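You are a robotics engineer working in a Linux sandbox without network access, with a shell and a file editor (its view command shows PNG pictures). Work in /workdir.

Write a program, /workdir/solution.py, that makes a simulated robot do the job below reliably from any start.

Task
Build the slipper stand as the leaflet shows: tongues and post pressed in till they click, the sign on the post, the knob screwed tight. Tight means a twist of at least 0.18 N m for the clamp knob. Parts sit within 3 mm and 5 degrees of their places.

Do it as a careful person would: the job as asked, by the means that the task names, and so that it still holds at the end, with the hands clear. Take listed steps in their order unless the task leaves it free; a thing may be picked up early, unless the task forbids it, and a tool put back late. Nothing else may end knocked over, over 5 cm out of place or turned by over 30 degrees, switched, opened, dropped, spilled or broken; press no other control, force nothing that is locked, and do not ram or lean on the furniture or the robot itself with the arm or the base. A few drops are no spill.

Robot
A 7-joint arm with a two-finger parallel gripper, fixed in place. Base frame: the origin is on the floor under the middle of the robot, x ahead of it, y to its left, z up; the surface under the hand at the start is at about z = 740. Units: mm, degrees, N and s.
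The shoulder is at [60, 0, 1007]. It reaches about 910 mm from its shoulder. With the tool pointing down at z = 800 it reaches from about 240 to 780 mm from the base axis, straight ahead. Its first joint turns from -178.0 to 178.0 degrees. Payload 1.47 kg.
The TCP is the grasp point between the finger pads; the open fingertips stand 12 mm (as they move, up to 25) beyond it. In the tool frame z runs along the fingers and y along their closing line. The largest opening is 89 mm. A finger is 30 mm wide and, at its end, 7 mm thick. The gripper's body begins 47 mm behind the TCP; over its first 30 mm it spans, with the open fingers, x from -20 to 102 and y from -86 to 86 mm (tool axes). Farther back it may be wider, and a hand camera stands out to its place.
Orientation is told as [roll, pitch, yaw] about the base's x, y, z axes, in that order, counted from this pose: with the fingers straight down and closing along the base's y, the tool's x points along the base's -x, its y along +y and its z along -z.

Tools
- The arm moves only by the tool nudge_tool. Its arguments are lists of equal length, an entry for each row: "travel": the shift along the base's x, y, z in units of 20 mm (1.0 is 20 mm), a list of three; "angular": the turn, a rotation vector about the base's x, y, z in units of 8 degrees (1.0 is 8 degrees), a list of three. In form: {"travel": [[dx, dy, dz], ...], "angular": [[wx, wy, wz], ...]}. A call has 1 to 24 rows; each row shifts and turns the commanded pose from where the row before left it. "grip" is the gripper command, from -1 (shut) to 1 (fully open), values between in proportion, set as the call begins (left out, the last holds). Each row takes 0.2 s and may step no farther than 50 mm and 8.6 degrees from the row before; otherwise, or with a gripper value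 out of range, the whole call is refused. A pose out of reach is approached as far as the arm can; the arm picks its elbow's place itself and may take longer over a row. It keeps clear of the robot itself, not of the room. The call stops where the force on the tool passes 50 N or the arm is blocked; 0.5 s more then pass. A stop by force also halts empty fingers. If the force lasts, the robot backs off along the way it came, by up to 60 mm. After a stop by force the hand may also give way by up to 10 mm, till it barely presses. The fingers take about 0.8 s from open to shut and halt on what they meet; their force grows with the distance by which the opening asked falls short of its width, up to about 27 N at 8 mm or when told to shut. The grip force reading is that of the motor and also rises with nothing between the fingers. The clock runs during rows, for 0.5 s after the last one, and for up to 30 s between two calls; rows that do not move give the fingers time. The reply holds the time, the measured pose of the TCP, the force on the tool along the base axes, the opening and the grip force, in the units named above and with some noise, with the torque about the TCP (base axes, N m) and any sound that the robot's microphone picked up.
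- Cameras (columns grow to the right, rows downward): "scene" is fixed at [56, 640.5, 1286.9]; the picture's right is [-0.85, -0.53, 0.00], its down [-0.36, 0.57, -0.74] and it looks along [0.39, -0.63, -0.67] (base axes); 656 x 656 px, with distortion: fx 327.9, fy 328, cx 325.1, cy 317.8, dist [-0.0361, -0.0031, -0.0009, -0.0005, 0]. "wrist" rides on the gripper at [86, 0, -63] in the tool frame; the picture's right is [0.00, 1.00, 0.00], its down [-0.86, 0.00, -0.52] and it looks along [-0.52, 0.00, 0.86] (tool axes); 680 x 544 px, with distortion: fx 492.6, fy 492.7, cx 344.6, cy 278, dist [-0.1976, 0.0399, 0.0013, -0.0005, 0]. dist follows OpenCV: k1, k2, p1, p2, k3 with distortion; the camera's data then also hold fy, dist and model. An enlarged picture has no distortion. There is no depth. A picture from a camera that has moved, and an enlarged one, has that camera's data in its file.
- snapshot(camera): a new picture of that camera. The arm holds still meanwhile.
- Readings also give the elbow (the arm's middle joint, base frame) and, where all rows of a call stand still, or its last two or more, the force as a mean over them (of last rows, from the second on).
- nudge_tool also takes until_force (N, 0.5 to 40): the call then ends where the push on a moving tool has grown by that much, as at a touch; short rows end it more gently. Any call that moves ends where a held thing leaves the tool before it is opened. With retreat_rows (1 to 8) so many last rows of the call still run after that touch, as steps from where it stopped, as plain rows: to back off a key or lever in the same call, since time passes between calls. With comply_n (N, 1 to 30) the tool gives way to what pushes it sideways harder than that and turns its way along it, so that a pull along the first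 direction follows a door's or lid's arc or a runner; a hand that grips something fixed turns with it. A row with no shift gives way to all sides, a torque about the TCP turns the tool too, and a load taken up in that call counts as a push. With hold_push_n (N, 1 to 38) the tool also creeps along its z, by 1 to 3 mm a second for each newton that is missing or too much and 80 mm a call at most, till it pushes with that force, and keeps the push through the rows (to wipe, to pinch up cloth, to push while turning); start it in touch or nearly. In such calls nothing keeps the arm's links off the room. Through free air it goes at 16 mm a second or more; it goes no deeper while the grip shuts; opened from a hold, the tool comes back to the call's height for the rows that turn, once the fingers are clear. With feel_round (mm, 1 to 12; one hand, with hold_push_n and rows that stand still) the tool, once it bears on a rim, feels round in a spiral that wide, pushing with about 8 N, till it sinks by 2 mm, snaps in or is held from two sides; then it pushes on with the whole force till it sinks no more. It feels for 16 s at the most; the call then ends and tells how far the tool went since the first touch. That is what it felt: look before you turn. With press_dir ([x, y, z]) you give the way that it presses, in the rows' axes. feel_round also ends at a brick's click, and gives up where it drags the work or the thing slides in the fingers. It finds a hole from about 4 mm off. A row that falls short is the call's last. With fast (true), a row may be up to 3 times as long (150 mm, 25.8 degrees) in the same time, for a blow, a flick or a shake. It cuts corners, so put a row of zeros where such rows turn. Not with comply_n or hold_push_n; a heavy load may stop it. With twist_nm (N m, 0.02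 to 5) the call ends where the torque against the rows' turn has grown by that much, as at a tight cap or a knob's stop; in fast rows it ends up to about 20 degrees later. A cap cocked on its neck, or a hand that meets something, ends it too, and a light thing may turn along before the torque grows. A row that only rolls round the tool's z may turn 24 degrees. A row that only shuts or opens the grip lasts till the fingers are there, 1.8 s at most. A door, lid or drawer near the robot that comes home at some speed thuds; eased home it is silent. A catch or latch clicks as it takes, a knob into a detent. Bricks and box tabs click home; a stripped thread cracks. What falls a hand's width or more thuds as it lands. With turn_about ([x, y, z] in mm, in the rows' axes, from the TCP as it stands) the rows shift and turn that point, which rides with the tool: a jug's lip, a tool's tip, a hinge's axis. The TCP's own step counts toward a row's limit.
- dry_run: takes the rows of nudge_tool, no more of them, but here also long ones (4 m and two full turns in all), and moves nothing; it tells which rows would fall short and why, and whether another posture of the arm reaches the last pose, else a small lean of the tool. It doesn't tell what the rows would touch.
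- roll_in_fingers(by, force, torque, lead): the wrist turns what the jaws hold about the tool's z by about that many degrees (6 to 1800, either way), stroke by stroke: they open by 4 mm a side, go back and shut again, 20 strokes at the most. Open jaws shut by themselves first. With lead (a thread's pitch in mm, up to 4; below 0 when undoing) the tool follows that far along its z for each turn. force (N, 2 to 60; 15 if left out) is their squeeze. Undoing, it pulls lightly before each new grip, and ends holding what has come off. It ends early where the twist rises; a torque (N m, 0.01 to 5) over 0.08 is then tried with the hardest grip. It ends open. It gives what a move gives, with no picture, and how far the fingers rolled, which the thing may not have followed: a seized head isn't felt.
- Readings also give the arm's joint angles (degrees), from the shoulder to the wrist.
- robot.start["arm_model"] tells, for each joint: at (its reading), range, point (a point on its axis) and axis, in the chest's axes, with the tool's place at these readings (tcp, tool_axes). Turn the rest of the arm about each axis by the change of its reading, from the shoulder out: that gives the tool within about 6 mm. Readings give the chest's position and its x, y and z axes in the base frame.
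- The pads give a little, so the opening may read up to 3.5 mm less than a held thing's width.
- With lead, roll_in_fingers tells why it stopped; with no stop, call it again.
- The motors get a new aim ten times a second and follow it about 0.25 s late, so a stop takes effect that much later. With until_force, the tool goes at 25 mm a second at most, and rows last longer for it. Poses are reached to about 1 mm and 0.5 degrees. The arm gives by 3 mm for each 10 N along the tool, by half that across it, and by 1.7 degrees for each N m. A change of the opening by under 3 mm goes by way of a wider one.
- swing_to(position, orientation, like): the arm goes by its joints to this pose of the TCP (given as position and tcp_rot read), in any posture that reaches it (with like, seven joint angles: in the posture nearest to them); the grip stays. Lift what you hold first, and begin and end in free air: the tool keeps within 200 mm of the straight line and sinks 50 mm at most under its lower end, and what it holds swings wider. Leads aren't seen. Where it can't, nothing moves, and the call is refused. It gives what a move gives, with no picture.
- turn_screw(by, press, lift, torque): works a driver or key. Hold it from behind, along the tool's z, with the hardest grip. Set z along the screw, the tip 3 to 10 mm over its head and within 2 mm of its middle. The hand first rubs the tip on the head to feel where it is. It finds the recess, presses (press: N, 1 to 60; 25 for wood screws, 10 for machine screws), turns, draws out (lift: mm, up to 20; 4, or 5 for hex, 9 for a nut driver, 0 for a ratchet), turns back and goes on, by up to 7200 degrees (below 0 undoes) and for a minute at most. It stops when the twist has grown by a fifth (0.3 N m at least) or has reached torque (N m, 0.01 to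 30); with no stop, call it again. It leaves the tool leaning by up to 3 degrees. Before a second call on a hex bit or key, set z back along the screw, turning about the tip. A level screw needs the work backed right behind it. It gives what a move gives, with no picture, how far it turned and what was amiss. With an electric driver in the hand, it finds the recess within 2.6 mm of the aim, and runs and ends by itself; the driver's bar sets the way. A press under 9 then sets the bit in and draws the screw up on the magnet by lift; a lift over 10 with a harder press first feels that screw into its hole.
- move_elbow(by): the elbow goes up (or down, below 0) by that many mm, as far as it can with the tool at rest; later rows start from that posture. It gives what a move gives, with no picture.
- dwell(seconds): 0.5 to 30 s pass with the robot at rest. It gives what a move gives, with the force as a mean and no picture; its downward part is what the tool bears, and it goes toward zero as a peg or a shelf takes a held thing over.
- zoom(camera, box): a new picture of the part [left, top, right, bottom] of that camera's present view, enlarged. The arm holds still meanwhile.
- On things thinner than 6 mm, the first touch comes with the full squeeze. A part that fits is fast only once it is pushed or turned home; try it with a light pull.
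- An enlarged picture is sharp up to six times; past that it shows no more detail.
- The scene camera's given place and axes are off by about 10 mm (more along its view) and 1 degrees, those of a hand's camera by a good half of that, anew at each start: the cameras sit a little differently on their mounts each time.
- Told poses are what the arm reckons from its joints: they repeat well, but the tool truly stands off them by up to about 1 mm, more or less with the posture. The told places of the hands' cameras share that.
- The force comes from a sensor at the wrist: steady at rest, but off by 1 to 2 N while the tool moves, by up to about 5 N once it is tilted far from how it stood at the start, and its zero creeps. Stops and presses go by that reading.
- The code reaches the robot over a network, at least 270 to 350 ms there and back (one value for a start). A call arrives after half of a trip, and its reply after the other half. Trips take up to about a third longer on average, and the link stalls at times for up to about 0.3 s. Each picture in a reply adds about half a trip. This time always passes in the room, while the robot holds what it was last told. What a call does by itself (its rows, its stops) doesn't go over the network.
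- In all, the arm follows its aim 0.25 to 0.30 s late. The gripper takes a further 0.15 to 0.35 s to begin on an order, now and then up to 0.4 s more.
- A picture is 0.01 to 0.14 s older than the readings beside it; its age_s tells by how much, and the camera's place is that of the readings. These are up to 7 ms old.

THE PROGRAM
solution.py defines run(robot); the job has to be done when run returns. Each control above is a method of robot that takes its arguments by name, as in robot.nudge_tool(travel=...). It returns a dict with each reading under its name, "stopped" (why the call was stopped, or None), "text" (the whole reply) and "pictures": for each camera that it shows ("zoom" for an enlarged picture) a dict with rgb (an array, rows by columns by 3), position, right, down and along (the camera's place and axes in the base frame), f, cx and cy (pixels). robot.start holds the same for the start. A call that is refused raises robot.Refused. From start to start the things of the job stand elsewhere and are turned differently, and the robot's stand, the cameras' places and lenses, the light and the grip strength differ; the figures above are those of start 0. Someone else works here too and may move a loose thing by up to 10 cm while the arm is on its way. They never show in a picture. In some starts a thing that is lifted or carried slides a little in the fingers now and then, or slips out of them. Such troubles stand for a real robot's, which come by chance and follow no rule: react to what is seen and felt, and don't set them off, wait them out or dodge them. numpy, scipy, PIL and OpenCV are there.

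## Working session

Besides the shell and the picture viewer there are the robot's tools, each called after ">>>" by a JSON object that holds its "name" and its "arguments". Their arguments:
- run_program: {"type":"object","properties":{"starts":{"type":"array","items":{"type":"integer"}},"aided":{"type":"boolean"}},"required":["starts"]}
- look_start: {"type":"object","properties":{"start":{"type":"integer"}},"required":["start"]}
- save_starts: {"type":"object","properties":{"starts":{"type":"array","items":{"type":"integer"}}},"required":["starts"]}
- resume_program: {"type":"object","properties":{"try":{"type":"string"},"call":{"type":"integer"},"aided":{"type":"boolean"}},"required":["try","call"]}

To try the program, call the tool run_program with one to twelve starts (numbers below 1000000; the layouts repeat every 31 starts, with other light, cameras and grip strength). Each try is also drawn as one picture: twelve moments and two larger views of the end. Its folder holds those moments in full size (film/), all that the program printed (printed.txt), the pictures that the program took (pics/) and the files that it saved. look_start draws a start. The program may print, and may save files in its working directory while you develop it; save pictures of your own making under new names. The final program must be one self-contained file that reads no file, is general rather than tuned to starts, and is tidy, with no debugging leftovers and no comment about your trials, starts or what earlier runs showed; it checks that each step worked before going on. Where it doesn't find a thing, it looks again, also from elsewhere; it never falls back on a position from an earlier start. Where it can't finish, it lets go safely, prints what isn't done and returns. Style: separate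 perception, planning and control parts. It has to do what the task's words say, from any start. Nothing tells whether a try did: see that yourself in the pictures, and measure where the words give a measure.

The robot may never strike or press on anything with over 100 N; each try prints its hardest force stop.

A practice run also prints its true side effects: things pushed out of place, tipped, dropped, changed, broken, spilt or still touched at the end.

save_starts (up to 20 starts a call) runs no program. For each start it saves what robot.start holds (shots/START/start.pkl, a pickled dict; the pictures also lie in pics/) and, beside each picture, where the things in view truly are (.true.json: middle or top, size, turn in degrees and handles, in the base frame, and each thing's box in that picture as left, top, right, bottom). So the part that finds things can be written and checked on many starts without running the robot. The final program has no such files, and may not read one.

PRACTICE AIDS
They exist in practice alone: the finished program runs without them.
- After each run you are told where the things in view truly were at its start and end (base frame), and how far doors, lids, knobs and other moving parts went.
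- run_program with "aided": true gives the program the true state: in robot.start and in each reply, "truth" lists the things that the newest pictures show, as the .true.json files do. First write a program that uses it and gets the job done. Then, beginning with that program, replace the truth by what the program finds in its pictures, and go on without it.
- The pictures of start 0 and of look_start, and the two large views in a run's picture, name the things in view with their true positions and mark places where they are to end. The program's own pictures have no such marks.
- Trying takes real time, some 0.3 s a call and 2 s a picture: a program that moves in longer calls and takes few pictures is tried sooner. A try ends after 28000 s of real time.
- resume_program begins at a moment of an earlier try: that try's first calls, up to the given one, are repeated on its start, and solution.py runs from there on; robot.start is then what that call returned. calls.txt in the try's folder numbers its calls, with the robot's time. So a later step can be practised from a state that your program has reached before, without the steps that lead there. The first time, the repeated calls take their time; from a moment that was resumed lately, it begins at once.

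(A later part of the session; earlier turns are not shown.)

```bash
cd /workdir && cat src/40_planning.py
```

```text
# ======================================================================================
# Planning
# ======================================================================================

TOOL_DOWN = make_pose(np.diag([-1.0, 1.0, -1.0]))
TILTS, RELEASE = (0, -15, 15, -30, 30, -45, 45, -58, 58), 16.0
APPROACH = {LONG: 51.0, SHORT: 51.0, POST: 51.0, SIGN: 62.0, KNOB: 38.0}
# For each slant of the hand, how far from its tenon a part is held.
STATIONS = {LONG: {48: 122, 60: 122}, SHORT: {48: 94, 54: 94, 60: 94}, POST: {48: 120, 54: 140, 60: 158}}


class Kinematics:
    """The arm's chain, solved for many poses at once. Joint angles are in radians."""

    LOW = np.radians([-160, -60, -125, 20, -165, -80, -168])
    HIGH = np.radians([160, 85, 125, 168, 165, 160, 168])
    IDLE_STEPS = np.array([0, -0.06, 0.06, -0.2, 0.2])

    def __init__(self, start):
        model = start['arm_model']
        chest = make_pose(np.array(start['chest axes'], float).T, start['chest position'])
        self.zero = np.radians(model['at'])
        self.points = transform(chest, model['point'])
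        self.axes = unit(np.array(model['axis']) @ chest[:3, :3].T)
        self.tool = chest @ make_pose(Rotation.from_matrix(np.array(model['tool_axes']).T).as_matrix(), model['tcp'])
        self.cross = np.array([np.cross(np.eye(3), axis) for axis in self.axes])

    def forward(self, joints):
        """Tool poses, and a point and the axis of each joint."""
        angles = np.atleast_2d(joints) - self.zero
        sin, versin = np.sin(angles)[..., None, None], 1 - np.cos(angles)[..., None, None]
        turned, moved = np.tile(np.eye(3), (len(angles), 1, 1)), np.zeros((len(angles), 3))
        points, axes = np.empty((2, len(angles), 7, 3))
        for j, cross in enumerate(self.cross):
            points[:, j], axes[:, j] = turned @ self.points[j] + moved, turned @ self.axes[j]
            turned = turned @ (np.eye(3) + sin[:, j] * cross + versin[:, j] * (cross @ cross))
            moved = points[:, j] - turned @ self.points[j]
        poses = np.tile(np.eye(4), (len(angles), 1, 1))
        poses[:, :3, :3], poses[:, :3, 3] = turned @ self.tool[:3, :3], turned @ self.tool[:3, 3] + moved
        return poses, points, axes

    def converge(self, poses, joints, rounds=28, ease=True):
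        """Joints near the given ones that reach the poses, and which of them do.

        With ease, the one motion that leaves the tool where it is goes to lessen the strain. Without,
        the joints go as they do when the tool moves in a straight line.
        """
        joints = np.array(joints, float)
        idle = np.tile([0.5, 0.1, -0.7, 0.0, 0.4, 0.1, -0.2], (len(joints), 1))[..., None]
        for round_ in range(rounds):
            now, points, axes = self.forward(joints)
            spin = Rotation.from_matrix(poses[:, :3, :3] @ now[:, :3, :3].transpose(0, 2, 1)).as_rotvec()
            error = np.hstack([(poses[:, :3, 3] - now[:, :3, 3]) / 300, spin])[..., None]
            columns = np.concatenate([np.cross(axes, now[:, None, :3, 3] - points) / 300, axes], axis=2)
            for again in (False, True):
                rows = columns.transpose(0, 2, 1)
                steps = columns @ np.linalg.solve(rows @ columns + 1e-3 * np.eye(6), np.concatenate([error, rows @ idle], axis=2))
                step = steps[..., 0]
                if not again:
                    idle = unit(idle[..., 0] - steps[..., 1])[..., None]
                    columns[((joints <= self.LOW) & (step < 0)) | ((joints >= self.HIGH) & (step > 0))] = 0
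            joints += step * np.minimum(1, (0.6 if ease else 0.1) / (np.abs(step).max(1, keepdims=True) + 1e-9))
            if ease and 3 < round_ < rounds - 5:
                trials = joints + self.IDLE_STEPS[:, None, None] * idle[..., 0]
                joints = trials[self.strain(trials).argmin(0), np.arange(len(joints))]
            joints = np.clip(joints, self.LOW, self.HIGH)
        return joints, np.linalg.norm(error, axis=(1, 2)) < 2e-3

    def solutions(self, poses, near=None):
        """Several postures for each pose and their costs; the cost is infinite for a miss."""
        azimuth = np.arctan2(poses[:, 1, 3], poses[:, 0, 3] - self.points[0, 0])
        seeds = np.radians([[0, 20, 0, 100, roll, pitch, spin] for spin in (-110, 0, 110)
                            for roll, pitch in ((-60, 60), (60, 60), (0, -20))]
                           + [[-60 * side, 30, 60 * side, 130, 70 * side, -30, 100 * side] for side in (-1, 1)])
        seeds = seeds + azimuth[:, None, None] * np.eye(7)[0]
        joints, reached = self.converge(np.repeat(poses, seeds.shape[1], axis=0), seeds.reshape(-1, 7))
        cost = np.where(reached, self.strain(joints) + (0 if near is None else self.effort(joints, near)), np.inf)
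        return joints.reshape(seeds.shape), cost.reshape(seeds.shape[:2])

    def solve(self, pose, near):
        """The best posture for a pose, or None."""
        (joints,), (cost,) = self.solutions(pose[None], near)
        return joints[cost.argmin()] if np.isfinite(cost.min()) else None

    def adapt(self, pose, joints):
        """The posture for a pose that is nearest to the given one, or None."""
        (adapted,), (reached,) = self.converge(pose[None], [joints], ease=False)
        return adapted if reached else None

    @staticmethod
    def strain(joints):
        """How awkward postures are: near a limit, stretched, folded, with the elbow out or the wrist straight.

        With a straight wrist two of its joints are in line, and the arm cannot hold the tool steady.
        """
        _, lift, swivel, bend, roll, pitch, spin = np.moveaxis(np.degrees(joints), -1, 0)
        over = np.array([(np.abs(spin) - 120) / 25, (np.abs(roll) - 70) / 45, (60 - bend) / 18, (bend - 145) / 12,
                         (32 - np.abs(pitch)) / 8, -pitch / 70, (pitch - 120) / 20, (-25 - lift) / 20,
                         np.abs(swivel) / 80, np.abs(lift * np.sin(np.radians(swivel))) / 22])
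        return (np.maximum(over, 0) ** 2).sum(0)

    @staticmethod
    def effort(joints, others):
        return 0.15 * (np.abs(joints - others) * (2.5, 1.5, 1, 1, 1, 1, 1)).sum(-1)


def box_skin(corners, spacing):
    """Points along the edges of a box."""
    low, high = corners.min(0), corners.max(0)
    ticks = [np.linspace(a, b, int(np.ceil((b - a) / spacing)) + 1) for a, b in zip(low, high)]
    grid = np.array(list(itertools.product(*ticks)))
    return grid[(np.isclose(grid, low) | np.isclose(grid, high)).sum(1) >= 2]


PALM_SKIN = np.vstack([box_skin(corners, 11) for corners in palm_boxes()])


@functools.cache
def finger_skin(opening):
    return np.vstack([box_skin(corners, 6) for corners in finger_boxes(opening)])


def hand_skin(*openings):
    """Points on the hand, with the fingers at each of these openings."""
    return np.vstack([PALM_SKIN] + [finger_skin(round(min(opening, FULL_OPENING))) for opening in openings])


def way_out(tool):
    """The most upward direction in which the fingers slide off what is between them."""
    return unit(UP - tool[:3, 1] * tool[2, 1])


class Obstacles:
    """The height map grown by margins, for checking the hand and the arm against it."""

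    BALL = np.vstack([[0, 0, -1], *[[r * np.cos(a), r * np.sin(a), -np.sqrt(1 - r * r)]
                                    for r in (0.7, 1.0) for a in np.arange(8) * np.pi / 4]])

    def __init__(self, world, heights, sideways, above, slack=0.0):
        self.world, self.robot_radius = world, 150 - 3 * slack
        self.near = cv2.dilate(heights, disc(sideways / world.CELL)) + above
        self.far = cv2.dilate(heights, disc((16 - slack) / world.CELL)) + 10 - slack

    def hand_depths(self, poses, skin):
        """How deep each point of the hand is in something, at each pose."""
        points = skin @ poses[:, :3, :3].transpose(0, 2, 1) + poses[:, None, :3, 3]
        in_robot = self.robot_radius - np.hypot(points[..., 0] - 60, points[..., 1])
        return np.maximum(self.near[self.world.index(points)] - points[..., 2], in_robot)

    def arm_depths(self, poses, points):
        flange = poses[:, :3, 3] - poses[:, :3, 2] * 170
        wrist = poses[:, :3, 3] - poses[:, :3, 2] * 250
        forearm = [points[:, 4] + (points[:, 3] - points[:, 4]) * k for k in (0, 0.2, 0.4, 0.6, 0.8)]
        balls = [(flange, 48), ((flange + wrist) / 2, 48), (wrist, 55)] + [(centre, 75) for centre in forearm]
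        skin = np.concatenate([centre[:, None] + radius * self.BALL for centre, radius in balls], axis=1)
        return self.far[self.world.index(skin)] - skin[..., 2]

    def hand_clear(self, poses, skin):
        return (self.hand_depths(poses, skin) < 0).all(1)

    def arm_clear(self, poses, points):
        return (self.arm_depths(poses, points) < 0).all(1)


class Grip:
    """Where the tool sits on a part, and how wide the part is there.

    onset turns the part into the pose that it has once the fingers are shut: it may come to lie square to
    the pads, and it may count as one of the turns that look alike.
    """

    def __init__(self, pose, width, cost, onset):
        self.pose, self.width, self.cost, self.onset = pose, width, cost, onset
        self.opening, self.joints = width + 20, None

    def on(self, part_pose):
        return part_pose @ self.onset @ self.pose


def make_grip(shape, alike, down, across, tilt, station, depth, cost=0.0, lean=0.0):
    """A grip from above, in the part's axes, or None if the hand doesn't fit there or would squeeze the part out.

    The fingers close along across and are tilted about it; their lowest edge is at station along the
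    part and at depth under its top. With a lean, the hand rolls about the part's length.
    """
    along = np.cross(across, down)
    z = down * np.cos(np.radians(tilt)) + along * np.sin(np.radians(tilt))
    axes = np.column_stack([np.cross(across, z), across, z])
    lowest = across * (shape.middle @ across) + along * station + down * ((shape.corners @ down).min() + depth)
    tips = lowest + 15 * axes[:, 0] * np.sign(tilt)
    x, y, beyond = ((shape.edge_points - tips) @ axes).T
    between, around = (y[(np.abs(x) < 15.5 + more) & (beyond < more)] for more in (0, 6))
    if len(between) < 8 or np.ptp(between) < max(9, np.ptp(around) - 3):
        return None
    pose = make_pose(axes, tips - fingertip(np.ptp(between)) * z)
    if (np.abs(transform(pose, PALM_SKIN) - shape.middle) < shape.size / 2 + 3).all(1).any():
        return None
    return Grip(pose, np.ptp(between), cost, alike @ twist(np.r_[0, 0, 0, along * np.radians(lean)], shape.middle))


def mounting_grips(shape):
    """The grips in which a part can be mounted.

    Tongues and post are held aslant, so that the hand is aslant too once they stand upright and the
    camera looks at their tenon. Sign and knob are held straight from above.
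    """
    if shape not in PLUGS:
        return [make_grip(shape, alike, -Z, Y, 0, 0, 22 if shape is SIGN else 18) for alike in shape.alike]
    depth = min(shape.size[1] - 1.0, 16.0)
    return [make_grip(shape, alike, Y, -X, slant, -station, depth, (slant - 48) / 10)
            for slant, station in STATIONS[shape].items() for alike in shape.alike]


def carrying_grips(shape, pose):
    """Grips for moving a part from where it lies or leans to a better place."""
    sides = [X] if shape is KNOB else [axis for axis in (X, Y, Z) if shape.size @ axis < 60]
    best = Z * STATIONS[shape][48] if shape in PLUGS else shape.middle
    grips = []
    for alike, side, down in itertools.product(shape.alike, sides, (X, Y, Z, -X, -Y, -Z)):
        uprightness = -(pose @ alike)[2, :3] @ down
        if side @ down or uprightness < 0.5:
            continue
        height = abs(shape.size @ down)
        depths = [(min(height - 1, 22), 0.0), (min(height / 2 + 1, 11), 1.5)]
        for across in (side, -side):
            along = np.cross(across, down)
            length = abs(shape.size @ along)
            stride = min(25.0, length / 5)
            offsets = [k * stride for k in range(-5, 6) if abs((best - shape.middle) @ along + k * stride) < length / 2 - 3]
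            leans = (0, -8, 8, -16, 16) if shape is POST else (0, -16, 16) if shape in PLUGS else (0,)
            for tilt, offset, (depth, shallow), lean in itertools.product(TILTS, offsets, depths, leans):
                cost = abs(offset) / stride / 2 + (tilt / 40) ** 2 + shallow + abs(lean) / 6 + 4 * (1 - uprightness)
                if not (lean and (shallow or abs(tilt) > 30)):
                    grips.append(make_grip(shape, alike, down, across, tilt, best @ along + offset, depth - 0.3 * abs(lean), cost, lean))
    return [grip for grip in grips if grip]


def release_height(shape, rest, in_hand, width):
    """How far over the table a part must be let go, so that the opening hand stays clear; infinite if too far."""
    tool = resting(shape, rest, 0.0) @ inverse(in_hand)
    height = max(0.0, 0.3 - transform(tool, hand_skin(width, width + RELEASE))[:, 2].min())
    toppling = any(rest is other for other in TOPPLING)
    return height if tool[2, 2] < -0.45 and height < (12 if toppling else 4) else np.inf


# A part is taken with a grip; to be regripped it is laid at spot, with the arm at joints.
Move = collections.namedtuple('Move', 'part grip spot joints cost')


class Planner:
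    """Chooses postures, grips, spots and paths that keep clear of all that is known."""

    def __init__(self, kinematics, world):
        self.kinematics, self.world = kinematics, world
        self.shunned = []

    def obstacles(self, but=(), sideways=2.0, above=0.2):
        return Obstacles(self.world, self.world.heights(but), sideways, above)

    def postures(self, poses, obstacles, skin, near=None, lift=0.0, back=0.0):
        """Joints and cost for each tool pose, which the tool must be able to leave upwards by lift and backwards by back.

        The cost is infinite where the pose is barred.
        """
        poses = np.array(poses)
        joints, cost = np.zeros((len(poses), 7)), np.full(len(poses), np.inf)
        clear = np.flatnonzero(obstacles.hand_clear(poses, skin))
        if len(clear):
            options, costs = self.kinematics.solutions(poses[clear], near)
            row, column = np.nonzero(np.isfinite(costs))
            if len(row):
                at, held = poses[clear[row]], options[row, column]
                costs[row, column] += np.where(obstacles.arm_clear(at, self.kinematics.forward(held)[1]), 0, np.inf)
                for away in [shift(z=lift) @ at] * bool(lift) + [at @ shift(z=-back)] * bool(back):
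                    there, reached = self.kinematics.converge(away, held, 12, ease=False)
                    worsening = np.maximum(self.kinematics.strain(there) - self.kinematics.strain(held), 0)
                    costs[row, column] += np.where(reached, worsening / 3, np.inf)
            joints[clear], cost[clear] = options[np.arange(len(clear)), costs.argmin(1)], costs.min(1)
        return joints, cost

    def best_seat(self, shape, in_hand, opening, near=None):
        """The free seat that suits the arm best for a part held like this: seat, joints and cost."""
        seats = self.world.free_seats(shape)
        poses = [self.world.base @ seat @ inverse(in_hand) for seat in seats]
        skin = hand_skin(opening, opening + RELEASE)
        joints, costs = self.postures(poses, self.obstacles(), skin, near, lift=APPROACH[shape], back=30)
        return seats[costs.argmin()], joints[costs.argmin()], costs.min()

    def final_grips(self, shape):
        """The mounting grips with which a seat can be reached."""
        grips = mounting_grips(shape)
        if shape in PLUGS:
            for grip in grips:
                grip.cost += self.best_seat(shape, inverse(grip.pose), grip.width)[2]
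        return [grip for grip in grips if np.isfinite(grip.cost)]

    def _clear_grips(self, part, grips, obstacles):
        """The grips for which the hand has room, cheapest first, each opened as wide as there is room for."""
        for grip in sorted(grips, key=lambda grip: grip.cost):
            tool = grip.on(part.pose)
            way = np.array([shift(*(back * way_out(tool))) @ tool for back in (0, 20, 45)])
            for play, penalty in ((26, 0.0), (16, 0.4), (9, 1.2)) if tool[2, 2] < -0.4 else ():
                if obstacles.hand_clear(way, hand_skin(grip.width, grip.width + play)).all():
                    grip.opening = grip.width + play
                    failures = sum(np.less(gap(tool, failed), (12, 12)).all() for failed in self.shunned)
                    yield grip.cost + penalty + 3 * failures, grip
                    break

    def rank_grips(self, part, grips, near, ignoring=()):
        """The best dozen of the grips that can be taken on a part, each with its cost."""
        obstacles, ranked = self.obstacles(but=[part, *ignoring]), []
        clear = self._clear_grips(part, grips, obstacles)
        while len(ranked) < 12 and (batch := list(itertools.islice(clear, 60))):
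            joints, costs = self.postures([grip.on(part.pose) for _, grip in batch], obstacles, PALM_SKIN, near, lift=45)
            for (cost, grip), posture, strain in zip(batch, joints, costs):
                if np.isfinite(strain):
                    grip.joints = posture
                    ranked.append((cost + strain, grip))
        return sorted(ranked, key=lambda entry: entry[0])[:12]

    def spots(self, part, rest, origin, berth):
        """Poses on bare table, with costs: roomy ones near origin and the base are the cheapest."""
        room = self.world.room(but=[part])
        lying = resting(part.shape, rest, self.world.level)
        places = np.array([turn('z', azimuth) @ shift(radius) for radius in range(370, 700, 30) for azimuth in range(-56, 57, 4)])
        detour = sum(np.linalg.norm(places[:, :2, 3] - end[:2], axis=1) for end in (origin, self.world.base[:3, 3])) / 250
        spots = []
        for heading in range(0, 360, 20):
            poses = places @ turn('z', heading) @ lying
            outline = part.shape.skin @ poses[:, :3, :3].transpose(0, 2, 1) + poses[:, None, :3, 3]
            margin = room[self.world.index(outline)].min(1)
            cost = detour + np.maximum(0, berth - margin) / 25 + 2 * (np.abs(places[:, 0, 3] - 520) / 200) ** 2
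            best = [i for i in np.argsort(cost) if margin[i] > 18][:22:2]
            spots += [(poses[i], cost[i]) for i in best]
        return np.array([pose for pose, _ in spots]).reshape(-1, 4, 4), np.array([cost for _, cost in spots])

    def taking(self, part, near):
        """The next move towards mounting a part, or None."""
        finals = self.final_grips(part.shape)
        moves = [Move(part, grip, None, None, cost) for cost, grip in self.rank_grips(part, finals, near)[:1]]
        if not moves or moves[0].cost > min(grip.cost for grip in finals) + 4:
            moves.append(self.relay(part, near, finals, self.obstacles(but=[part], sideways=8.0)))
        return min(filter(None, moves), key=lambda move: move.cost, default=None)

    def clearing(self, part, near):
        """A move that takes a loose neighbour out of the way of a part, or None."""
        grips = carrying_grips(part.shape, part.pose)
        neighbours = [other for other in self.world.parts if other is not part and other.pose is not None]
        for other in () if self.rank_grips(part, grips, near) else neighbours:
            if self.rank_grips(part, grips, near, ignoring=[other]):
                move = self.relay(other, near, self.final_grips(other.shape), self.obstacles([other], 8.0), berth=110)
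                if move:
                    return move
        return None

    def relay(self, part, near, finals, obstacles_then, berth=55):
        """A move to a spot at which one of the final grips can be taken, else to one in the next best rest, or None."""
        shape, grips = part.shape, carrying_grips(part.shape, part.pose)
        for rank, rest in enumerate(shape.rests if finals else ()):
            heights = {grip: release_height(shape, rest, inverse(grip.pose), grip.width) for grip in grips}
            picks = self.rank_grips(part, [grip for grip in grips if np.isfinite(heights[grip])], near)
            if not picks:
                continue
            poses, costs = self.spots(part, rest, transform(part.pose, shape.middle), 130 if rank else berth)
            if rank == 0 and len(poses):
                skin = hand_skin(finals[0].width, finals[0].width + 26)
                costs += np.min([grip.cost + self.postures(poses @ grip.onset @ grip.pose, obstacles_then, skin, lift=60)[1]
                                 for grip in finals[::1 + len(finals) // 6]], axis=0)
            move = self._carry(part, [(cost + heights[grip] / 4, grip, heights[grip]) for cost, grip in picks], poses, costs + 10 * rank)
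            if move:
                return move
        return None

    def _carry(self, part, picks, spots, costs):
        """The cheapest pair of a grip and a spot, as a move, or None."""
        order = [i for i in np.argsort(costs)[:60] if np.isfinite(costs[i])]
        obstacles, best = self.obstacles(but=[part], sideways=8.0), None
        for cost, grip, height in picks if order else ():
            if best is None or cost + costs[order[0]] < best.cost:
                skin = hand_skin(grip.width, grip.width + RELEASE)
                joints, placing = self.postures(shift(z=height) @ spots[order] @ grip.pose, obstacles, skin, grip.joints, lift=45)
                total = cost + costs[order] + placing
                if total.min() < (best.cost if best else np.inf):
                    best = Move(part, grip, spots[order[total.argmin()]], joints[total.argmin()], total.min())
        return best

    def drop_off(self, part, in_hand, opening, near):
        """A spot where the part can be laid down as it is held now, with the joints for it, or None."""
        obstacles, skin = self.obstacles(but=[part], sideways=8.0), hand_skin(opening, opening + RELEASE)
        for rest, alike in itertools.product(part.shape.rests, part.shape.alike):
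            height = release_height(part.shape, rest, in_hand @ inverse(alike), opening)
            if np.isfinite(height):
                poses, costs = self.spots(part, rest, self.kinematics.forward(near)[0][0, :3, 3], 80)
                joints, placing = self.postures(shift(z=height) @ poses @ alike @ inverse(in_hand), obstacles, skin, near, lift=45)
                if np.isfinite(placing).any():
                    best = (costs + placing).argmin()
                    return poses[best] @ alike, joints[best]
        return None

    def outlook(self, target, distance, near, skin, slants=(0, 12, 24), yaws=range(0, 360, 30)):
        """A tool pose from which the camera looks down at target, or None.

        A slant tips the tool towards upright; the first one is the most wanted.
        """
        options = list(itertools.product(yaws, slants))
        poses = [shift(*target) @ turn('z', yaw) @ turn('y', 31 - slant) @ TOOL_DOWN @ make_pose(CAMERA_IN_TOOL[:3, :3])
                 @ shift(y=15, z=-distance) @ inverse(CAMERA_IN_TOOL) for yaw, slant in options]
        _, cost = self.postures(poses, self.obstacles(sideways=24, above=24), skin, near)
        cost += np.abs([slant - slants[0] for _, slant in options]) / 20
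        return poses[cost.argmin()] if np.isfinite(cost.min()) else None

    def _exits(self, pose, joints):
        """Ways up and away from a pose, each as a list of postures that begins with its own."""
        inward = -unit(np.r_[pose[:2, 3], 0])
        offsets = [(up, back) for up in (35, 90, 160, 240, 320) for back in (0, 60, 140, -80)]
        poses = np.array([shift(*(up * UP + back * inward)) @ pose for up, back in offsets])
        solved, reached = self.kinematics.converge(poses, np.tile(joints, (len(poses), 1)), ease=False)
        above = {up: posture for (up, back), posture, ok in zip(offsets, solved, reached) if ok and back == 0}
        exits = [[joints]]
        for (up, back), posture, ok in zip(offsets, solved, reached):
            if ok:
                exits.append([joints] + [above[h] for h in sorted(above) if h < up][:2 if back > 0 else None] + [posture])
        return exits

    def _sweep(self, postures):
        steps = [np.linspace(a, b, int(np.abs(b - a).max() / 0.02) + 2)[1:] for a, b in zip(postures, postures[1:])]
        return self.kinematics.forward(np.vstack([postures[0], *steps]))

    def _depths(self, postures, obstacles, skin):
        poses, points, _ = self._sweep(postures)
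        return np.hstack([obstacles.hand_depths(poses, skin), obstacles.arm_depths(poses, points)])

    def _crossings(self, starts, ends):
        """Routes between two sets of exits: first the direct ones, then those with the arm raised in between."""
        def toil(route):
            postures = np.array(route[0] + route[1][::-1])
            strain = self.kinematics.strain(np.array([route[0][-1], route[1][-1]])).sum()
            return self.kinematics.effort(postures[1:], postures[:-1]).sum() + 0.1 * strain

        routes = sorted(itertools.product(starts, ends), key=toil)
        for start, end in routes:
            yield start, [start[-1], end[-1]], end
        random = np.random.default_rng(0)
        for _ in range(200 if routes else 0):
            start, end = routes[random.integers(len(routes))]
            vias = start[-1] + (end[-1] - start[-1]) * np.sort(random.uniform(-0.4, 1.4, (2, 7)).clip(0, 1), axis=0)
            vias[:, 1:4] = np.radians([random.uniform(-30, 15), 0, random.uniform(70, 120)])
            yield start, [start[-1], *vias, end[-1]], end

    def path(self, pose, joints, goal, skin, like=None):
        """A way from the present pose to goal that is clear of everything, or None.

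        It is given as two lists of postures: those that lead out into the open, and those that lead on from there.
        """
        heights = self.world.heights()
        tight = Obstacles(self.world, heights, 0.0, -2.0, slack=12.0)
        goal_joints = None if like is None else self.kinematics.adapt(goal, like)
        if goal_joints is None:
            (goal_joints,), (cost,) = self.postures([goal], tight, skin, joints)
            if not np.isfinite(cost):
                return None

        def leads_out(way):
            depths = self._depths(way, tight, skin)
            return (depths < np.maximum(depths[0], 0) + 1).all()

        exits = [list(filter(leads_out, ways)) for ways in (self._exits(pose, joints), self._exits(goal, goal_joints))]
        for margin, slack in ((22.0, 0.0), (8.0, 6.0)):
            wide = Obstacles(self.world, heights, margin, margin, slack)
            starts, ends = ([way for way in ways if self._depths(way[-1:], wide, skin).max() < 0] for ways in exits)
            for start, across, end in self._crossings(starts, ends):
                if self._depths(across, wide, skin).max() < 0:
                    return start, across + end[-2::-1]
        return None
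```

```bash
cd /workdir && sed -n 1,330p src/60_job.py
```

```text
# ======================================================================================
# The job
# ======================================================================================

class Mover:
    """Takes the hand, with what it holds, along clear paths, and takes pictures."""

    def __init__(self, robot):
        self.robot = robot
        self.arm, self.camera = Arm(robot), Camera()
        self.world = World(level=740.0)
        self.planner = Planner(Kinematics(robot.start), self.world)
        self.held, self.in_hand = None, None

    def load(self):
        """The held part as things in the base frame."""
        return [(self.held.shape, self.arm.pose @ self.in_hand)] if self.held else []

    def skin(self):
        carried = [transform(self.in_hand, self.held.shape.skin)] if self.held else []
        return np.vstack([hand_skin(self.arm.opening), *carried])

    def posture(self):
        """The arm's joints, as the planner's model has them for the present pose."""
        joints = self.planner.kinematics.adapt(self.arm.pose, self.arm.joints)
        return self.arm.joints if joints is None else joints

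    def check_hold(self):
        if self.held and self.arm.dropped:
            part, self.held = self.held, None
            part.lose(self.arm.pose @ self.in_hand)
            self.arm.open_to(RELEASE)
            raise Setback(f'the {part.shape.name} slipped out of the fingers')

    def check_move(self, arrived):
        self.check_hold()
        if not arrived:
            raise Setback(f"the arm fell short: {self.arm.reading['stopped'] or 'out of reach'}")

    def swing_through(self, postures):
        """Goes from one posture to the next by the joints, in legs so short that the arm keeps to the plan."""
        arm, kinematics = self.arm, self.planner.kinematics
        for start, end in itertools.pairwise(postures):
            legs = int(np.ceil(np.degrees(np.abs(end - start).max()) / 60))
            for before, after in itertools.pairwise(np.linspace(start, end, legs + 1)):
                poses = kinematics.forward(np.linspace(before, after, 12))[0]
                arrived = arm.swing(poses[-1], after)
                self.check_move(arm.follow([arm.pose, *poses[1:]]) if arrived is None else arrived)

    def travel(self, goal, like=None, opening=None):
        """Takes the tool to goal along a clear path.

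        like is a posture to keep to there; empty fingers go to opening as soon as they are clear.
        """
        arm = self.arm
        path = self.planner.path(arm.pose, self.posture(), goal, self.skin() if opening is None else hand_skin(opening), like)
        if path is None:
            raise NoPath('there is no clear path')
        self.swing_through(path[0])
        if opening is not None and abs(arm.opening - opening) > 3:
            arm.open_to(opening)
        self.swing_through(path[1])

    def look(self):
        picture = self.arm.picture()
        self.check_hold()
        return View(self.camera, picture, self.arm.pose, self.arm.opening)

    def look_from(self, poses):
        """Views past the held part from those of the tool poses that can be reached."""
        views = []
        for pose in poses:
            if pose is not None:
                with contextlib.suppress(NoPath):
                    self.travel(pose)
                    views.append(self.look().mask_load(self.load()))
        return views

    def look_round(self, target, distance, sides):
        """Views of a point from several sides, each given by its yaw from the robot's line and its slants."""
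        return self.look_from(self.planner.outlook(target, distance, self.posture(), self.skin(), slants,
                                                   [bearing(target) + yaw + play for play in (-20, 0, 20)])
                              for yaw, slants in sides)


class Scout(Mover):
    """Keeps the picture of the world true: finds the kit, and finds again what has moved or fallen."""

    def survey_poses(self):
        """High outlooks that cover the table within reach, beginning on the hand's side."""
        side = 1 if self.arm.pose[1, 3] > 0 else -1
        round_trip = [(450, 34), (630, 30), (630, 0), (630, -30), (450, -34), (450, 0)]
        return [turn('z', side * azimuth) @ shift(radius, 0, self.world.level + 385) @ turn('z', 180) @ turn('y', 36) @ TOOL_DOWN
                for radius, azimuth in round_trip]

    def first_survey(self):
        """Pictures of the table before anything is known of it: the hand stays up high."""
        shots = []
        for goal in self.survey_poses():
            self.swing_through([self.arm.joints, self.planner.kinematics.solve(goal, self.arm.joints)])
            shots.append((self.arm.picture(), self.arm.pose, self.arm.opening))
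        self.camera.learn_colours([shot[0] for shot in shots])
        return [View(self.camera, *shot) for shot in shots]

    def get_bearings(self):
        """Finds the base, calibrates the camera on it, and then finds the parts."""
        world = self.world
        views = self.first_survey()
        self.locate_base(views)
        self.find_parts(views)
        views += self.look_round(world.base[:3, 3], 270, [(100, (0, 12, 24)), (260, (0, 12, 24)), (180, (26,)), (180, (-14,))])
        pose, good_views = calibrate(self.camera, world.base, views)
        if good_views < 4:
            self.camera.mount = np.eye(4)
            raise Setback('the views of the base do not agree')
        world.base, world.level = pose, pose[2, 3] - BASE.size[2]
        self.find_parts(views)

    def locate_base(self, views):
        pose = find_base(views, self.world.level)
        if pose is None:
            raise Setback('the base is not to be seen')
        self.world.base = fit_pose(BASE, pose, views, ON_TABLE, reach=12.0).pose

    def find_parts(self, views):
        """Finds the parts as they are laid out, and maps the rest of the table afresh."""
        world = self.world
        backdrops = [Backdrop(view, [(BASE, world.base)]) for view in views]
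        for shape in (LONG, SHORT, POST, SIGN, KNOB):
            poses = iter(detect(backdrops, shape, world.level))
            for part in world.loose(shape):
                part.pose = next(poses, None)
                for backdrop in backdrops if part.pose is not None else ():
                    backdrop.add(shape, part.pose)
        world.cells[:] = world.UNSEEN
        world.map_table(views)
        world.note_clutter()

    def backdrops(self, views, but):
        return [Backdrop(view, self.world.things(but=[but])) for view in views]

    def survey(self):
        """Looks the whole table over again."""
        world = self.world
        views = self.look_from(self.survey_poses())
        if not views:
            raise Setback('there is no way to an outlook')
        if fit_pose(BASE, world.base, views, ON_TABLE, world.things(but=[BASE]), reach=1.5).agreement < 0.6:
            self.locate_base(views)
        world.map_table(views)
        return views

    def take_stock(self):
        """Finds the parts that are lost, and then those that turn out to have left their places."""
        world, views = self.world, self.survey()
        lying = [part for part in world.parts if part.pose is not None]
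        for part in [part for part in world.parts if world.pose_of(part) is None]:
            self.search(part, views)
        for part in lying:
            match = paint_match(self.backdrops(views, part), part.shape, part.pose)
            if match is not None and match < 0.65:
                part.lose(part.pose)
                self.search(part, views)

    def likely_places(self, part, views):
        """Where a lost part may be: at a seat close to its last pose, where the views hint at it, or under that pose."""
        shape, world = part.shape, self.world
        last = [] if part.last_pose is None else [part.last_pose]
        seats = [world.base @ seat for seat in world.free_seats(shape)
                 if any(gap(world.base @ seat, pose, shape.middle)[0] < 80 for pose in last)]
        hinted = distinct(shape, Search(shape, self.backdrops(views, part), world).candidates(), 80)[:2]
        poses = (hinted + seats if shape in PLUGS else seats + hinted) + [laid_flat(shape, pose, world.level) for pose in last]
        return [transform(pose, shape.middle) for pose in distinct(shape, poses, 80)]

    def search(self, part, views):
        """Looks for a lost part where it is likely to be, and then for more hints from closer by."""
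        if any(self.inspect(part, place) for place in self.likely_places(part, views)) or part.vain_searches > 1:
            return
        places = [transform(turn('z', azimuth), (radius, 0, self.world.level))
                  for radius, side in ((380, 1), (580, -1), (780, 1)) for azimuth in range(-44 * side, 45 * side, 22 * side)]
        views = self.look_from(self.planner.outlook(place, 340, self.posture(), self.skin()) for place in places)
        self.world.map_table(views)
        part.vain_searches += not any(self.inspect(part, place) for place in self.likely_places(part, views))

    def identify(self, part, views):
        """The pose at which views from several sides show a lost part, however it lies, or None."""
        shape, world, backdrops = part.shape, self.world, self.backdrops(views, part)
        seats = world.free_seats(shape)[::len(shape.alike)]
        hints = [world.base @ seat @ shift(z=height) for seat in seats for height in (0, 8, 16, 33)]
        hints += detect(backdrops, shape, world.level)[:1] + ([] if part.last_pose is None else [part.last_pose])
        pose = Search(shape, backdrops, world).best_pose(hints)
        if pose is not None and shape is SIGN and not word_upright(backdrops, pose):
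            return pose @ shift(z=SIGN.size[2]) @ INVERTED
        return pose

    def inspect(self, part, place, final=False):
        """Looks at a place from all round, and tells whether the part was found; it is looked at again if off to the side."""
        shape, world = part.shape, self.world
        views = self.look_round(place, 320, [(yaw, (31, 20, 12)) for yaw in (60, 180, 300)] + [(180, (0, -12))])
        if len(views) < 3:
            views += self.look_round(place, 320, [(yaw, (0, -12, 12)) for yaw in (120, 240)])
        pose = self.identify(part, views) if len(views) > 1 else None
        if pose is None:
            return False
        if not final and np.linalg.norm((transform(pose, shape.middle) - place)[:2]) > 90:
            return self.inspect(part, transform(pose, shape.middle), final=True)
        part.pose = pose
        if shape not in PLUGS and world.seat_at(shape, pose, 3 if shape is SIGN else 9, 5 if shape is SIGN else 20) is not None:
            part.pose, part.seat = None, inverse(world.base) @ pose
        world.map_table(views)
        return True

    def sight(self, part, view):
        """Refines the pose of a loose part from close by, and makes sure that it is still there."""
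        shape, (backdrop,) = part.shape, self.backdrops([view], part)
        fit = fit_pose(shape, part.pose, [view], ON_TABLE, backdrop.things, reach=7.0)
        match, share = overlap(backdrop, shape, part.pose)
        if fit.agreement > 0.5 and overlap(backdrop, shape, fit.pose)[0] > max(0.65, match - 0.05):
            part.pose = fit.pose
        elif match < 0.75 and share > 0.1:
            part.lose(part.pose)
            raise Setback(f'the {shape.name} is no longer where it was')
        self.world.map_table([view])

    def feel_out(self, view):
        """Measures how the held part sits in the fingers; tells whether the view showed that."""
        shape, tool, best = self.held.shape, view.tool, (0.45, None)
        pads = transform(tool, (0, 0, 15))
        for reach, swing in ((4.0, 0), (12.0, 0), (8.0, 10), (8.0, -10), (8.0, 20), (8.0, -20)):
            guess = twist(np.r_[0, 0, 0, np.radians(swing) * tool[:3, 1]], pads) @ tool @ self.in_hand
            fit = fit_pose(shape, guess, [view], IN_HAND, reach=reach, axes=tool[:3, :3], about=pads)
            best = max(best, (fit.agreement - 0.1 * bool(swing), fit.pose), key=lambda entry: entry[0])
            if best[0] > 0.75:
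                break
        if best[1] is None:
            return False
        self.in_hand = inverse(tool) @ best[1]
        slope = Rotation.align_vectors([-Z], [self.in_hand[:3, 2]])[0]
        if shape is KNOB and np.degrees(slope.magnitude()) < 4:
            self.in_hand[:3, :3] = slope.as_matrix() @ self.in_hand[:3, :3]
        return True

    def check_base(self, view, reach):
        """Refines the base's pose from a view past the held part."""
        others = self.world.things(but=[BASE]) + self.load()
        fit = fit_pose(BASE, self.world.base, [view], (2, 2, 0.5, 0.05, 0.05, 0.5), others, reach)
        if fit.agreement < 0.5:
            raise Setback('the base is no longer where it was')
        self.world.base = fit.pose

    def check_seat(self, part, views, reach, freedom=(0.7, 0.7, 0.5, 1, 1, 1.5)):
        """Refines how a mounted part sits on the base."""
        world = self.world
        pose = world.pose_of(part)
        fit = fit_pose(part.shape, pose, views, freedom, world.things(but=[part]) + self.load(), reach, about=pose[:3, 3])
        if fit.agreement < 0.5:
            if part.shape not in PLUGS:
                part.lose(pose)
            raise Setback(f'the {part.shape.name} is not where it should be')
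        part.seat = inverse(world.base) @ fit.pose


class Handler(Scout):
    """Picks parts up and lays them down, till one is held in a grip fit for mounting."""

    def grasp(self, part, grip):
        """Shuts the fingers on a part; tells the force that the hand felt before that."""
        arm = self.arm
        out = way_out(grip.on(part.pose))
        self.travel(shift(*45 * out) @ grip.on(part.pose), grip.joints, grip.opening)
        self.sight(part, self.look())
        goal = grip.on(part.pose)
        self.check_move(arm.straight(shift(*30 * out) @ goal, 0.6))
        free = arm.force
        if not arm.straight(goal, 0.12, until_force=5):
            self.give_up(part, grip, 'the fingers met something on their way to')
        arm.shut()
        if abs(arm.opening - grip.width) > 4:
            self.give_up(part, grip, 'the fingers missed')
        self.held, self.in_hand = part, inverse(grip.pose)
        return free

    def give_up(self, part, grip, why):
        """Backs out of a grip that has failed, and keeps from trying it again."""
        goal, self.held = grip.on(part.pose), None
        self.arm.open_to(grip.opening)
        self.arm.step(45 * way_out(goal), count=4)
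        self.planner.shunned.append(goal)
        part.lose(part.pose)
        raise Setback(f'{why} the {part.shape.name}')

    def pick(self, part, grip):
        arm = self.arm
        self.grasp(part, grip)
        lifted = arm.straight(shift(z=30) @ arm.pose, 0.15, until_force=12)
        self.check_hold()
        if not lifted:
            self.give_up(part, grip, 'something holds down')
        part.pose = None

    def clearance(self, skin):
        return transform(self.arm.pose, skin)[:, 2].min() - self.world.level

    def put_down(self, spot, joints):
        """Lowers the held part onto the table at spot and lets it go."""
        arm, part = self.arm, self.held
        self.travel(shift(z=35) @ spot @ inverse(self.in_hand), joints)
        view = self.look()
        doubt = 2.5 if self.feel_out(view) else 30.0
        self.world.map_table([view], self.load())
        arm.push(self.clearance(self.skin()) + doubt, 3.0, step=4.0)
        self.check_hold()
        if self.clearance(self.skin()) > 4 + doubt:
            raise Setback(f'something is in the way under the {part.shape.name}')
        lacking = -self.clearance(hand_skin(arm.opening + RELEASE))
        if lacking > 1:
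            arm.step(lacking * UP)
        pose = arm.pose @ self.in_hand
        arm.open_to(arm.opening + RELEASE)
        self.held, part.pose = None, laid_flat(part.shape, pose, self.world.level)
        arm.straight(shift(*45 * way_out(arm.pose)) @ arm.pose, 0.6)
        if doubt > 10 or gap(pose, part.pose)[1] > 12:
            part.lose(pose)
            self.inspect(part, transform(pose, part.shape.middle))

    def set_aside(self):
        """Frees the hand by laying the held part on bare table."""
        place = self.planner.drop_off(self.held, self.in_hand, self.arm.opening, self.posture())
        if place is None:
            raise Setback(f'there is no room to put the {self.held.shape.name} down')
```

```bash
cd /workdir && sed -n 331,620p src/60_job.py
```

```text
        self.put_down(*place)

    def make(self, move):
        self.pick(move.part, move.grip)
        if move.spot is not None:
            self.put_down(move.spot, move.joints)

    def take(self, shape):
        """Gets a part of this shape into a grip fit for mounting, by way of free spots if need be."""
        planner = self.planner
        for _ in range(8):
            parts = [part for part in self.world.loose(shape) if part.pose is not None]
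            if not parts:
                raise Setback(f'no {shape.name} is to be seen')
            moves = list(filter(None, (planner.taking(part, self.posture()) for part in parts)))
            moves = moves or list(filter(None, (planner.clearing(part, self.posture()) for part in parts)))
            if not moves:
                parts[0].lose(parts[0].pose)
                raise Setback(f'there is no way to take the {shape.name}')
            self.make(min(moves, key=lambda move: move.cost))
            if self.held:
                return
        raise Setback(f'the {shape.name} does not come to lie well')

    def lay_out(self):
        """Moves early those parts that the growing stand would put out of reach."""
        for part in self.world.parts:
            world, double = self.world.just_before(part)
            later = Planner(self.planner.kinematics, world)
            if part.pose is not None and later.taking(double, self.posture()) is None:
                finals, obstacles = later.final_grips(part.shape), later.obstacles([double], 8.0)
                move = self.planner.relay(part, self.posture(), finals, obstacles, berth=110)
                if move:
                    self.make(move)


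class Fitter(Handler):
    """Mounts the parts on the stand."""

    def tool_for(self, seat, height=0.0):
        """The tool's pose when the held part is that high over seat."""
        return self.world.base @ seat @ shift(z=height) @ inverse(self.in_hand)

    def height_over(self, seat):
        return self.arm.pose[2, 3] - self.tool_for(seat)[2, 3]

    def is_over(self, seat, height, distance, angle):
        return np.less(gap(self.arm.pose @ self.in_hand, self.world.base @ seat @ shift(z=height)), (distance, angle)).all()

    def take_aim(self, reach):
        """One look that measures both the held part and what it is to go on."""
        view = self.look()
        if not self.feel_out(view):
            raise Setback(f'the {self.held.shape.name} is not where it should be in the fingers')
        self.check_base(view, reach)
        return view

    def approach(self):
        """Brings the held part high over the best free seat, and tells which that is."""
        shape = self.held.shape
        seat, joints, cost = self.planner.best_seat(shape, self.in_hand, self.arm.opening, self.posture())
        if not np.isfinite(cost):
            raise Setback(f'the place of the {shape.name} is out of reach')
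        self.travel(self.tool_for(seat, APPROACH[shape]), joints)
        self.take_aim(6.0)
        return seat

    def line_up(self, seat, height):
        """Brings the held part over its seat, as nearly as the arm can place it."""
        arm = self.arm
        if not self.planner.obstacles(sideways=0.0).hand_clear(self.tool_for(seat)[None], hand_skin(arm.opening))[0]:
            raise Setback(f'the {self.held.shape.name} has slid too far in the fingers')
        for _ in range(3):
            if not arm.straight(self.tool_for(seat, height), 0.5, until_force=8):
                arm.step(10 * UP)
            self.check_hold()
            if self.is_over(seat, height, 2.5, 1.0):
                return

    def hover(self, seat, height):
        """Holds the part over its seat, and corrects that till a picture bears it out."""
        for _ in range(4):
            self.line_up(seat, height)
            self.take_aim(2.5)
            if self.is_over(seat, height, 3.0, 1.5):
                return
        raise Setback(f'the {self.held.shape.name} does not come over its place')

    def press(self, seat, force, steer=True):
        """Pushes the held part down to its seat, or till that force is met."""
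        error = (self.world.base @ seat - self.arm.pose @ self.in_hand)[:3, 3]
        self.arm.push(max(-error[2], 0) + 0.3 * force, force, error[:2] * steer)
        self.check_hold()

    def feel_round(self, radius, force):
        self.arm.feel_round(radius, force)
        self.check_hold()

    def draw_out(self, seat, height):
        self.arm.straight(shift(z=height - self.height_over(seat)) @ self.arm.pose, 0.1, until_force=8)
        self.check_hold()

    def let_go(self, seat):
        part = self.held
        self.arm.open_to(self.arm.opening + RELEASE)
        self.held, part.pose, part.seat = None, None, seat
        postures = [self.planner.kinematics.adapt(self.arm.pose @ shift(z=-back), self.posture()) for back in (0, 25, 55)]
        self.swing_through([posture for posture in postures if posture is not None])

    def push_home(self, seat, free):
        """Presses on a part that is in its socket; tells whether it clicks, or else stands a light pull."""
        arm = self.arm
        self.press(seat, 13.0, steer=False)
        if arm.clicked:
            return True
        arm.step((3 + 0.3 * (arm.force - free)[2]) * UP)
        self.check_hold()
        fast = (free - arm.force)[2] > 2.5 and self.height_over(seat) < 7
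        if fast:
            arm.step(-3 * UP)
        return fast

    def plug(self):
        """Presses the held tongue or post into its socket till it clicks."""
        arm, seat, height = self.arm, self.approach(), TENON + 6
        for _ in range(5):
            self.hover(seat, height)
            free, arm.clicked = arm.force, False
            self.press(seat @ shift(y=1.0), 6.0)
            if not arm.clicked and self.height_over(seat) > TENON - 3.5:
                self.feel_round(3, 10)
            if arm.clicked or (self.height_over(seat) < TENON - 3.5 and self.push_home(seat, free)):
                return self.let_go(seat)
            self.draw_out(seat, height)
        raise Setback(f'the {self.held.shape.name} does not click in')

    def plug_standing(self, part, seat):
        """Presses home a tongue or post that has fallen into its socket; if it won't click, keeps it in hand."""
        ranked = self.planner.rank_grips(part, mounting_grips(part.shape), self.posture())
        if not ranked:
            raise Setback(f'there is no way to take the {part.shape.name}')
        free = self.grasp(part, ranked[0][1])
        seat, part.pose, self.arm.clicked = seat @ ranked[0][1].onset, None, False
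        if self.push_home(seat, free):
            return self.let_go(seat)
        self.draw_out(seat, APPROACH[part.shape])

    def hang_sign(self):
        """Lowers the held sign over the stud till it sits on the post's shoulder."""
        arm, (post,) = self.arm, self.world.mounted(POST)
        on_post = inverse(post.seat) @ self.approach()
        beside = min((arm.pose @ shift(-25, side) for side in (45, -45)), key=lambda pose: np.hypot(*pose[:2, 3]))
        if arm.straight(beside, 0.5):
            self.check_seat(post, [self.take_aim(3.0)], 5.0)
        self.check_hold()
        seat = post.seat @ on_post
        for _ in range(4):
            self.hover(seat, 56)
            self.press(seat, 5.0)
            if self.height_over(seat) > 25:
                self.feel_round(4, 8)
            if 2.5 < self.height_over(seat) < 30:
                self.press(seat, 10.0, steer=False)
            if self.height_over(seat) < 2.5:
                return self.let_go(seat)
            self.draw_out(seat, 56)
        raise Setback('the sign does not go down on the post')

    def start_knob(self):
        """Sets the held knob on the stud and turns it into the first of the thread."""
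        arm, seat = self.arm, self.approach()
        for _ in range(5):
            self.hover(seat, 24)
            self.press(seat, 4.0)
            if self.height_over(seat) > THREAD_LENGTH + 2.5:
                self.feel_round(3, 6)
            if self.height_over(seat) < THREAD_LENGTH + 2.5:
                break
            self.draw_out(seat, 24)
        else:
            raise Setback('the knob does not go on the stud')
        axis = (arm.pose @ self.in_hand)[:3, 3]
        angles = np.radians(np.linspace(0, np.clip(150 - np.degrees(arm.joints[6]), 5, 90), 10))
        arm.follow([twist(np.r_[0, 0, 0, -angle * UP], axis) @ arm.pose for angle in angles], hold_push_n=3, twist_nm=0.1)
        self.check_hold()
        knob, pose = self.held, arm.pose @ self.in_hand
        arm.open_to(arm.opening + RELEASE)
        self.held, knob.seat = None, inverse(self.world.base) @ laid_flat(KNOB, pose, pose[2, 3])

    def reach_knob(self, knob):
        """Brings the open fingers round the head of the mounted knob."""
        arm = self.arm
        goals = [grip.on(self.world.pose_of(knob)) for grip in mounting_grips(KNOB)]
        goal = min(goals, key=lambda pose: gap(pose, arm.pose)[1])
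        if gap(goal, arm.pose)[0] > 12:
            joints, costs = self.planner.postures(goals, self.planner.obstacles(but=[knob]), PALM_SKIN, self.posture(), lift=45)
            grip = mounting_grips(KNOB)[costs.argmin()]
            self.travel(shift(z=45) @ goals[costs.argmin()], joints[costs.argmin()], KNOB.size[0] + RELEASE)
            self.check_seat(knob, [self.look()], 5.0)
            goal = grip.on(self.world.pose_of(knob))
        if not arm.straight(goal, 0.12, until_force=6):
            raise Setback('the fingers met something on their way to the knob')

    def tighten(self):
        """Screws the knob down till the twist has risen twice running to what counts as tight."""
        arm, (knob,), (post,) = self.arm, self.world.mounted(KNOB), self.world.mounted(POST)
        self.reach_knob(knob)
        home = post.seat @ KNOB_ON_POST
        for _ in range(7):
            tight, rolled = arm.roll(720, TIGHT, THREAD_PITCH)
            knob.seat[2, 3] = max(home[2, 3], knob.seat[2, 3] - rolled / 360 * THREAD_PITCH)
            if tight and rolled < 20:
                return arm.straight(shift(z=55) @ arm.pose, 0.6)
        raise Setback('the knob does not come tight')

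    def mount(self, shape):
        world, to_do = self.world, len(self.world.loose(shape))
        for part in world.loose(shape) if shape in PLUGS and not self.held else ():
            seat = None if part.pose is None else world.seat_at(shape, part.pose, TENON - 2, 15)
            if seat is not None and not self.held:
                self.plug_standing(part, seat)
        if len(world.loose(shape)) == to_do:
            if not self.held:
                self.take(shape)
            {SIGN: self.hang_sign, KNOB: self.start_knob}.get(shape, self.plug)()


class Builder(Fitter):
    """Takes the leaflet's steps in order; after a setback it finds out how things stand and goes on from there."""

    def __init__(self, robot):
        super().__init__(robot)
        self.done = set()

    def steps_left(self):
        """The steps still to take, each as its name and its action."""
        steps = [('finding the kit', self.get_bearings), ('laying out the parts', self.lay_out)]
        steps = [step for step in steps if step[0] not in self.done]
        steps += [(f'mounting the {part.shape.name}', functools.partial(self.mount, part.shape))
                  for part in self.world.parts if part.seat is None]
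        return steps + [step for step in [('tightening the knob', self.tighten)] if step[0] not in self.done]

    def back_off(self):
        self.arm.straight(shift(z=60) @ self.arm.pose, 0.3, until_force=15)
        self.check_hold()

    def recover(self):
        """Backs off, frees the hand and finds out how things stand."""
        self.back_off()
        if self.held:
            self.survey()
            self.set_aside()
        if self.camera.calibrated:
            self.take_stock()

    def withdraw(self):
        """Puts down what is still held and takes the hand well clear."""
        for _ in range(3):
            try:
                if self.held:
                    self.set_aside()
                return self.travel(max(self.survey_poses()[::4], key=lambda pose: gap(pose, self.world.base)[0]))
            except Setback:
                with contextlib.suppress(Setback):
                    self.back_off()

    def build(self):
        setbacks, unsettled = collections.Counter(), False
        while (steps := self.steps_left()) and setbacks[len(steps)] < 10:
            name, action = steps[0]
            try:
                if unsettled:
                    self.recover()
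                else:
                    action()
                    self.done.add(name)
                unsettled = False
            except Setback as setback:
                print(f'setback while {name}: {setback}')
                setbacks[len(steps)] += 1
                unsettled = True
        if self.camera.calibrated:
            self.withdraw()
        print('not done: ' + ', '.join(name for name, _ in steps) if steps else 'the stand is built')


def run(robot):
    Builder(robot).build()
```

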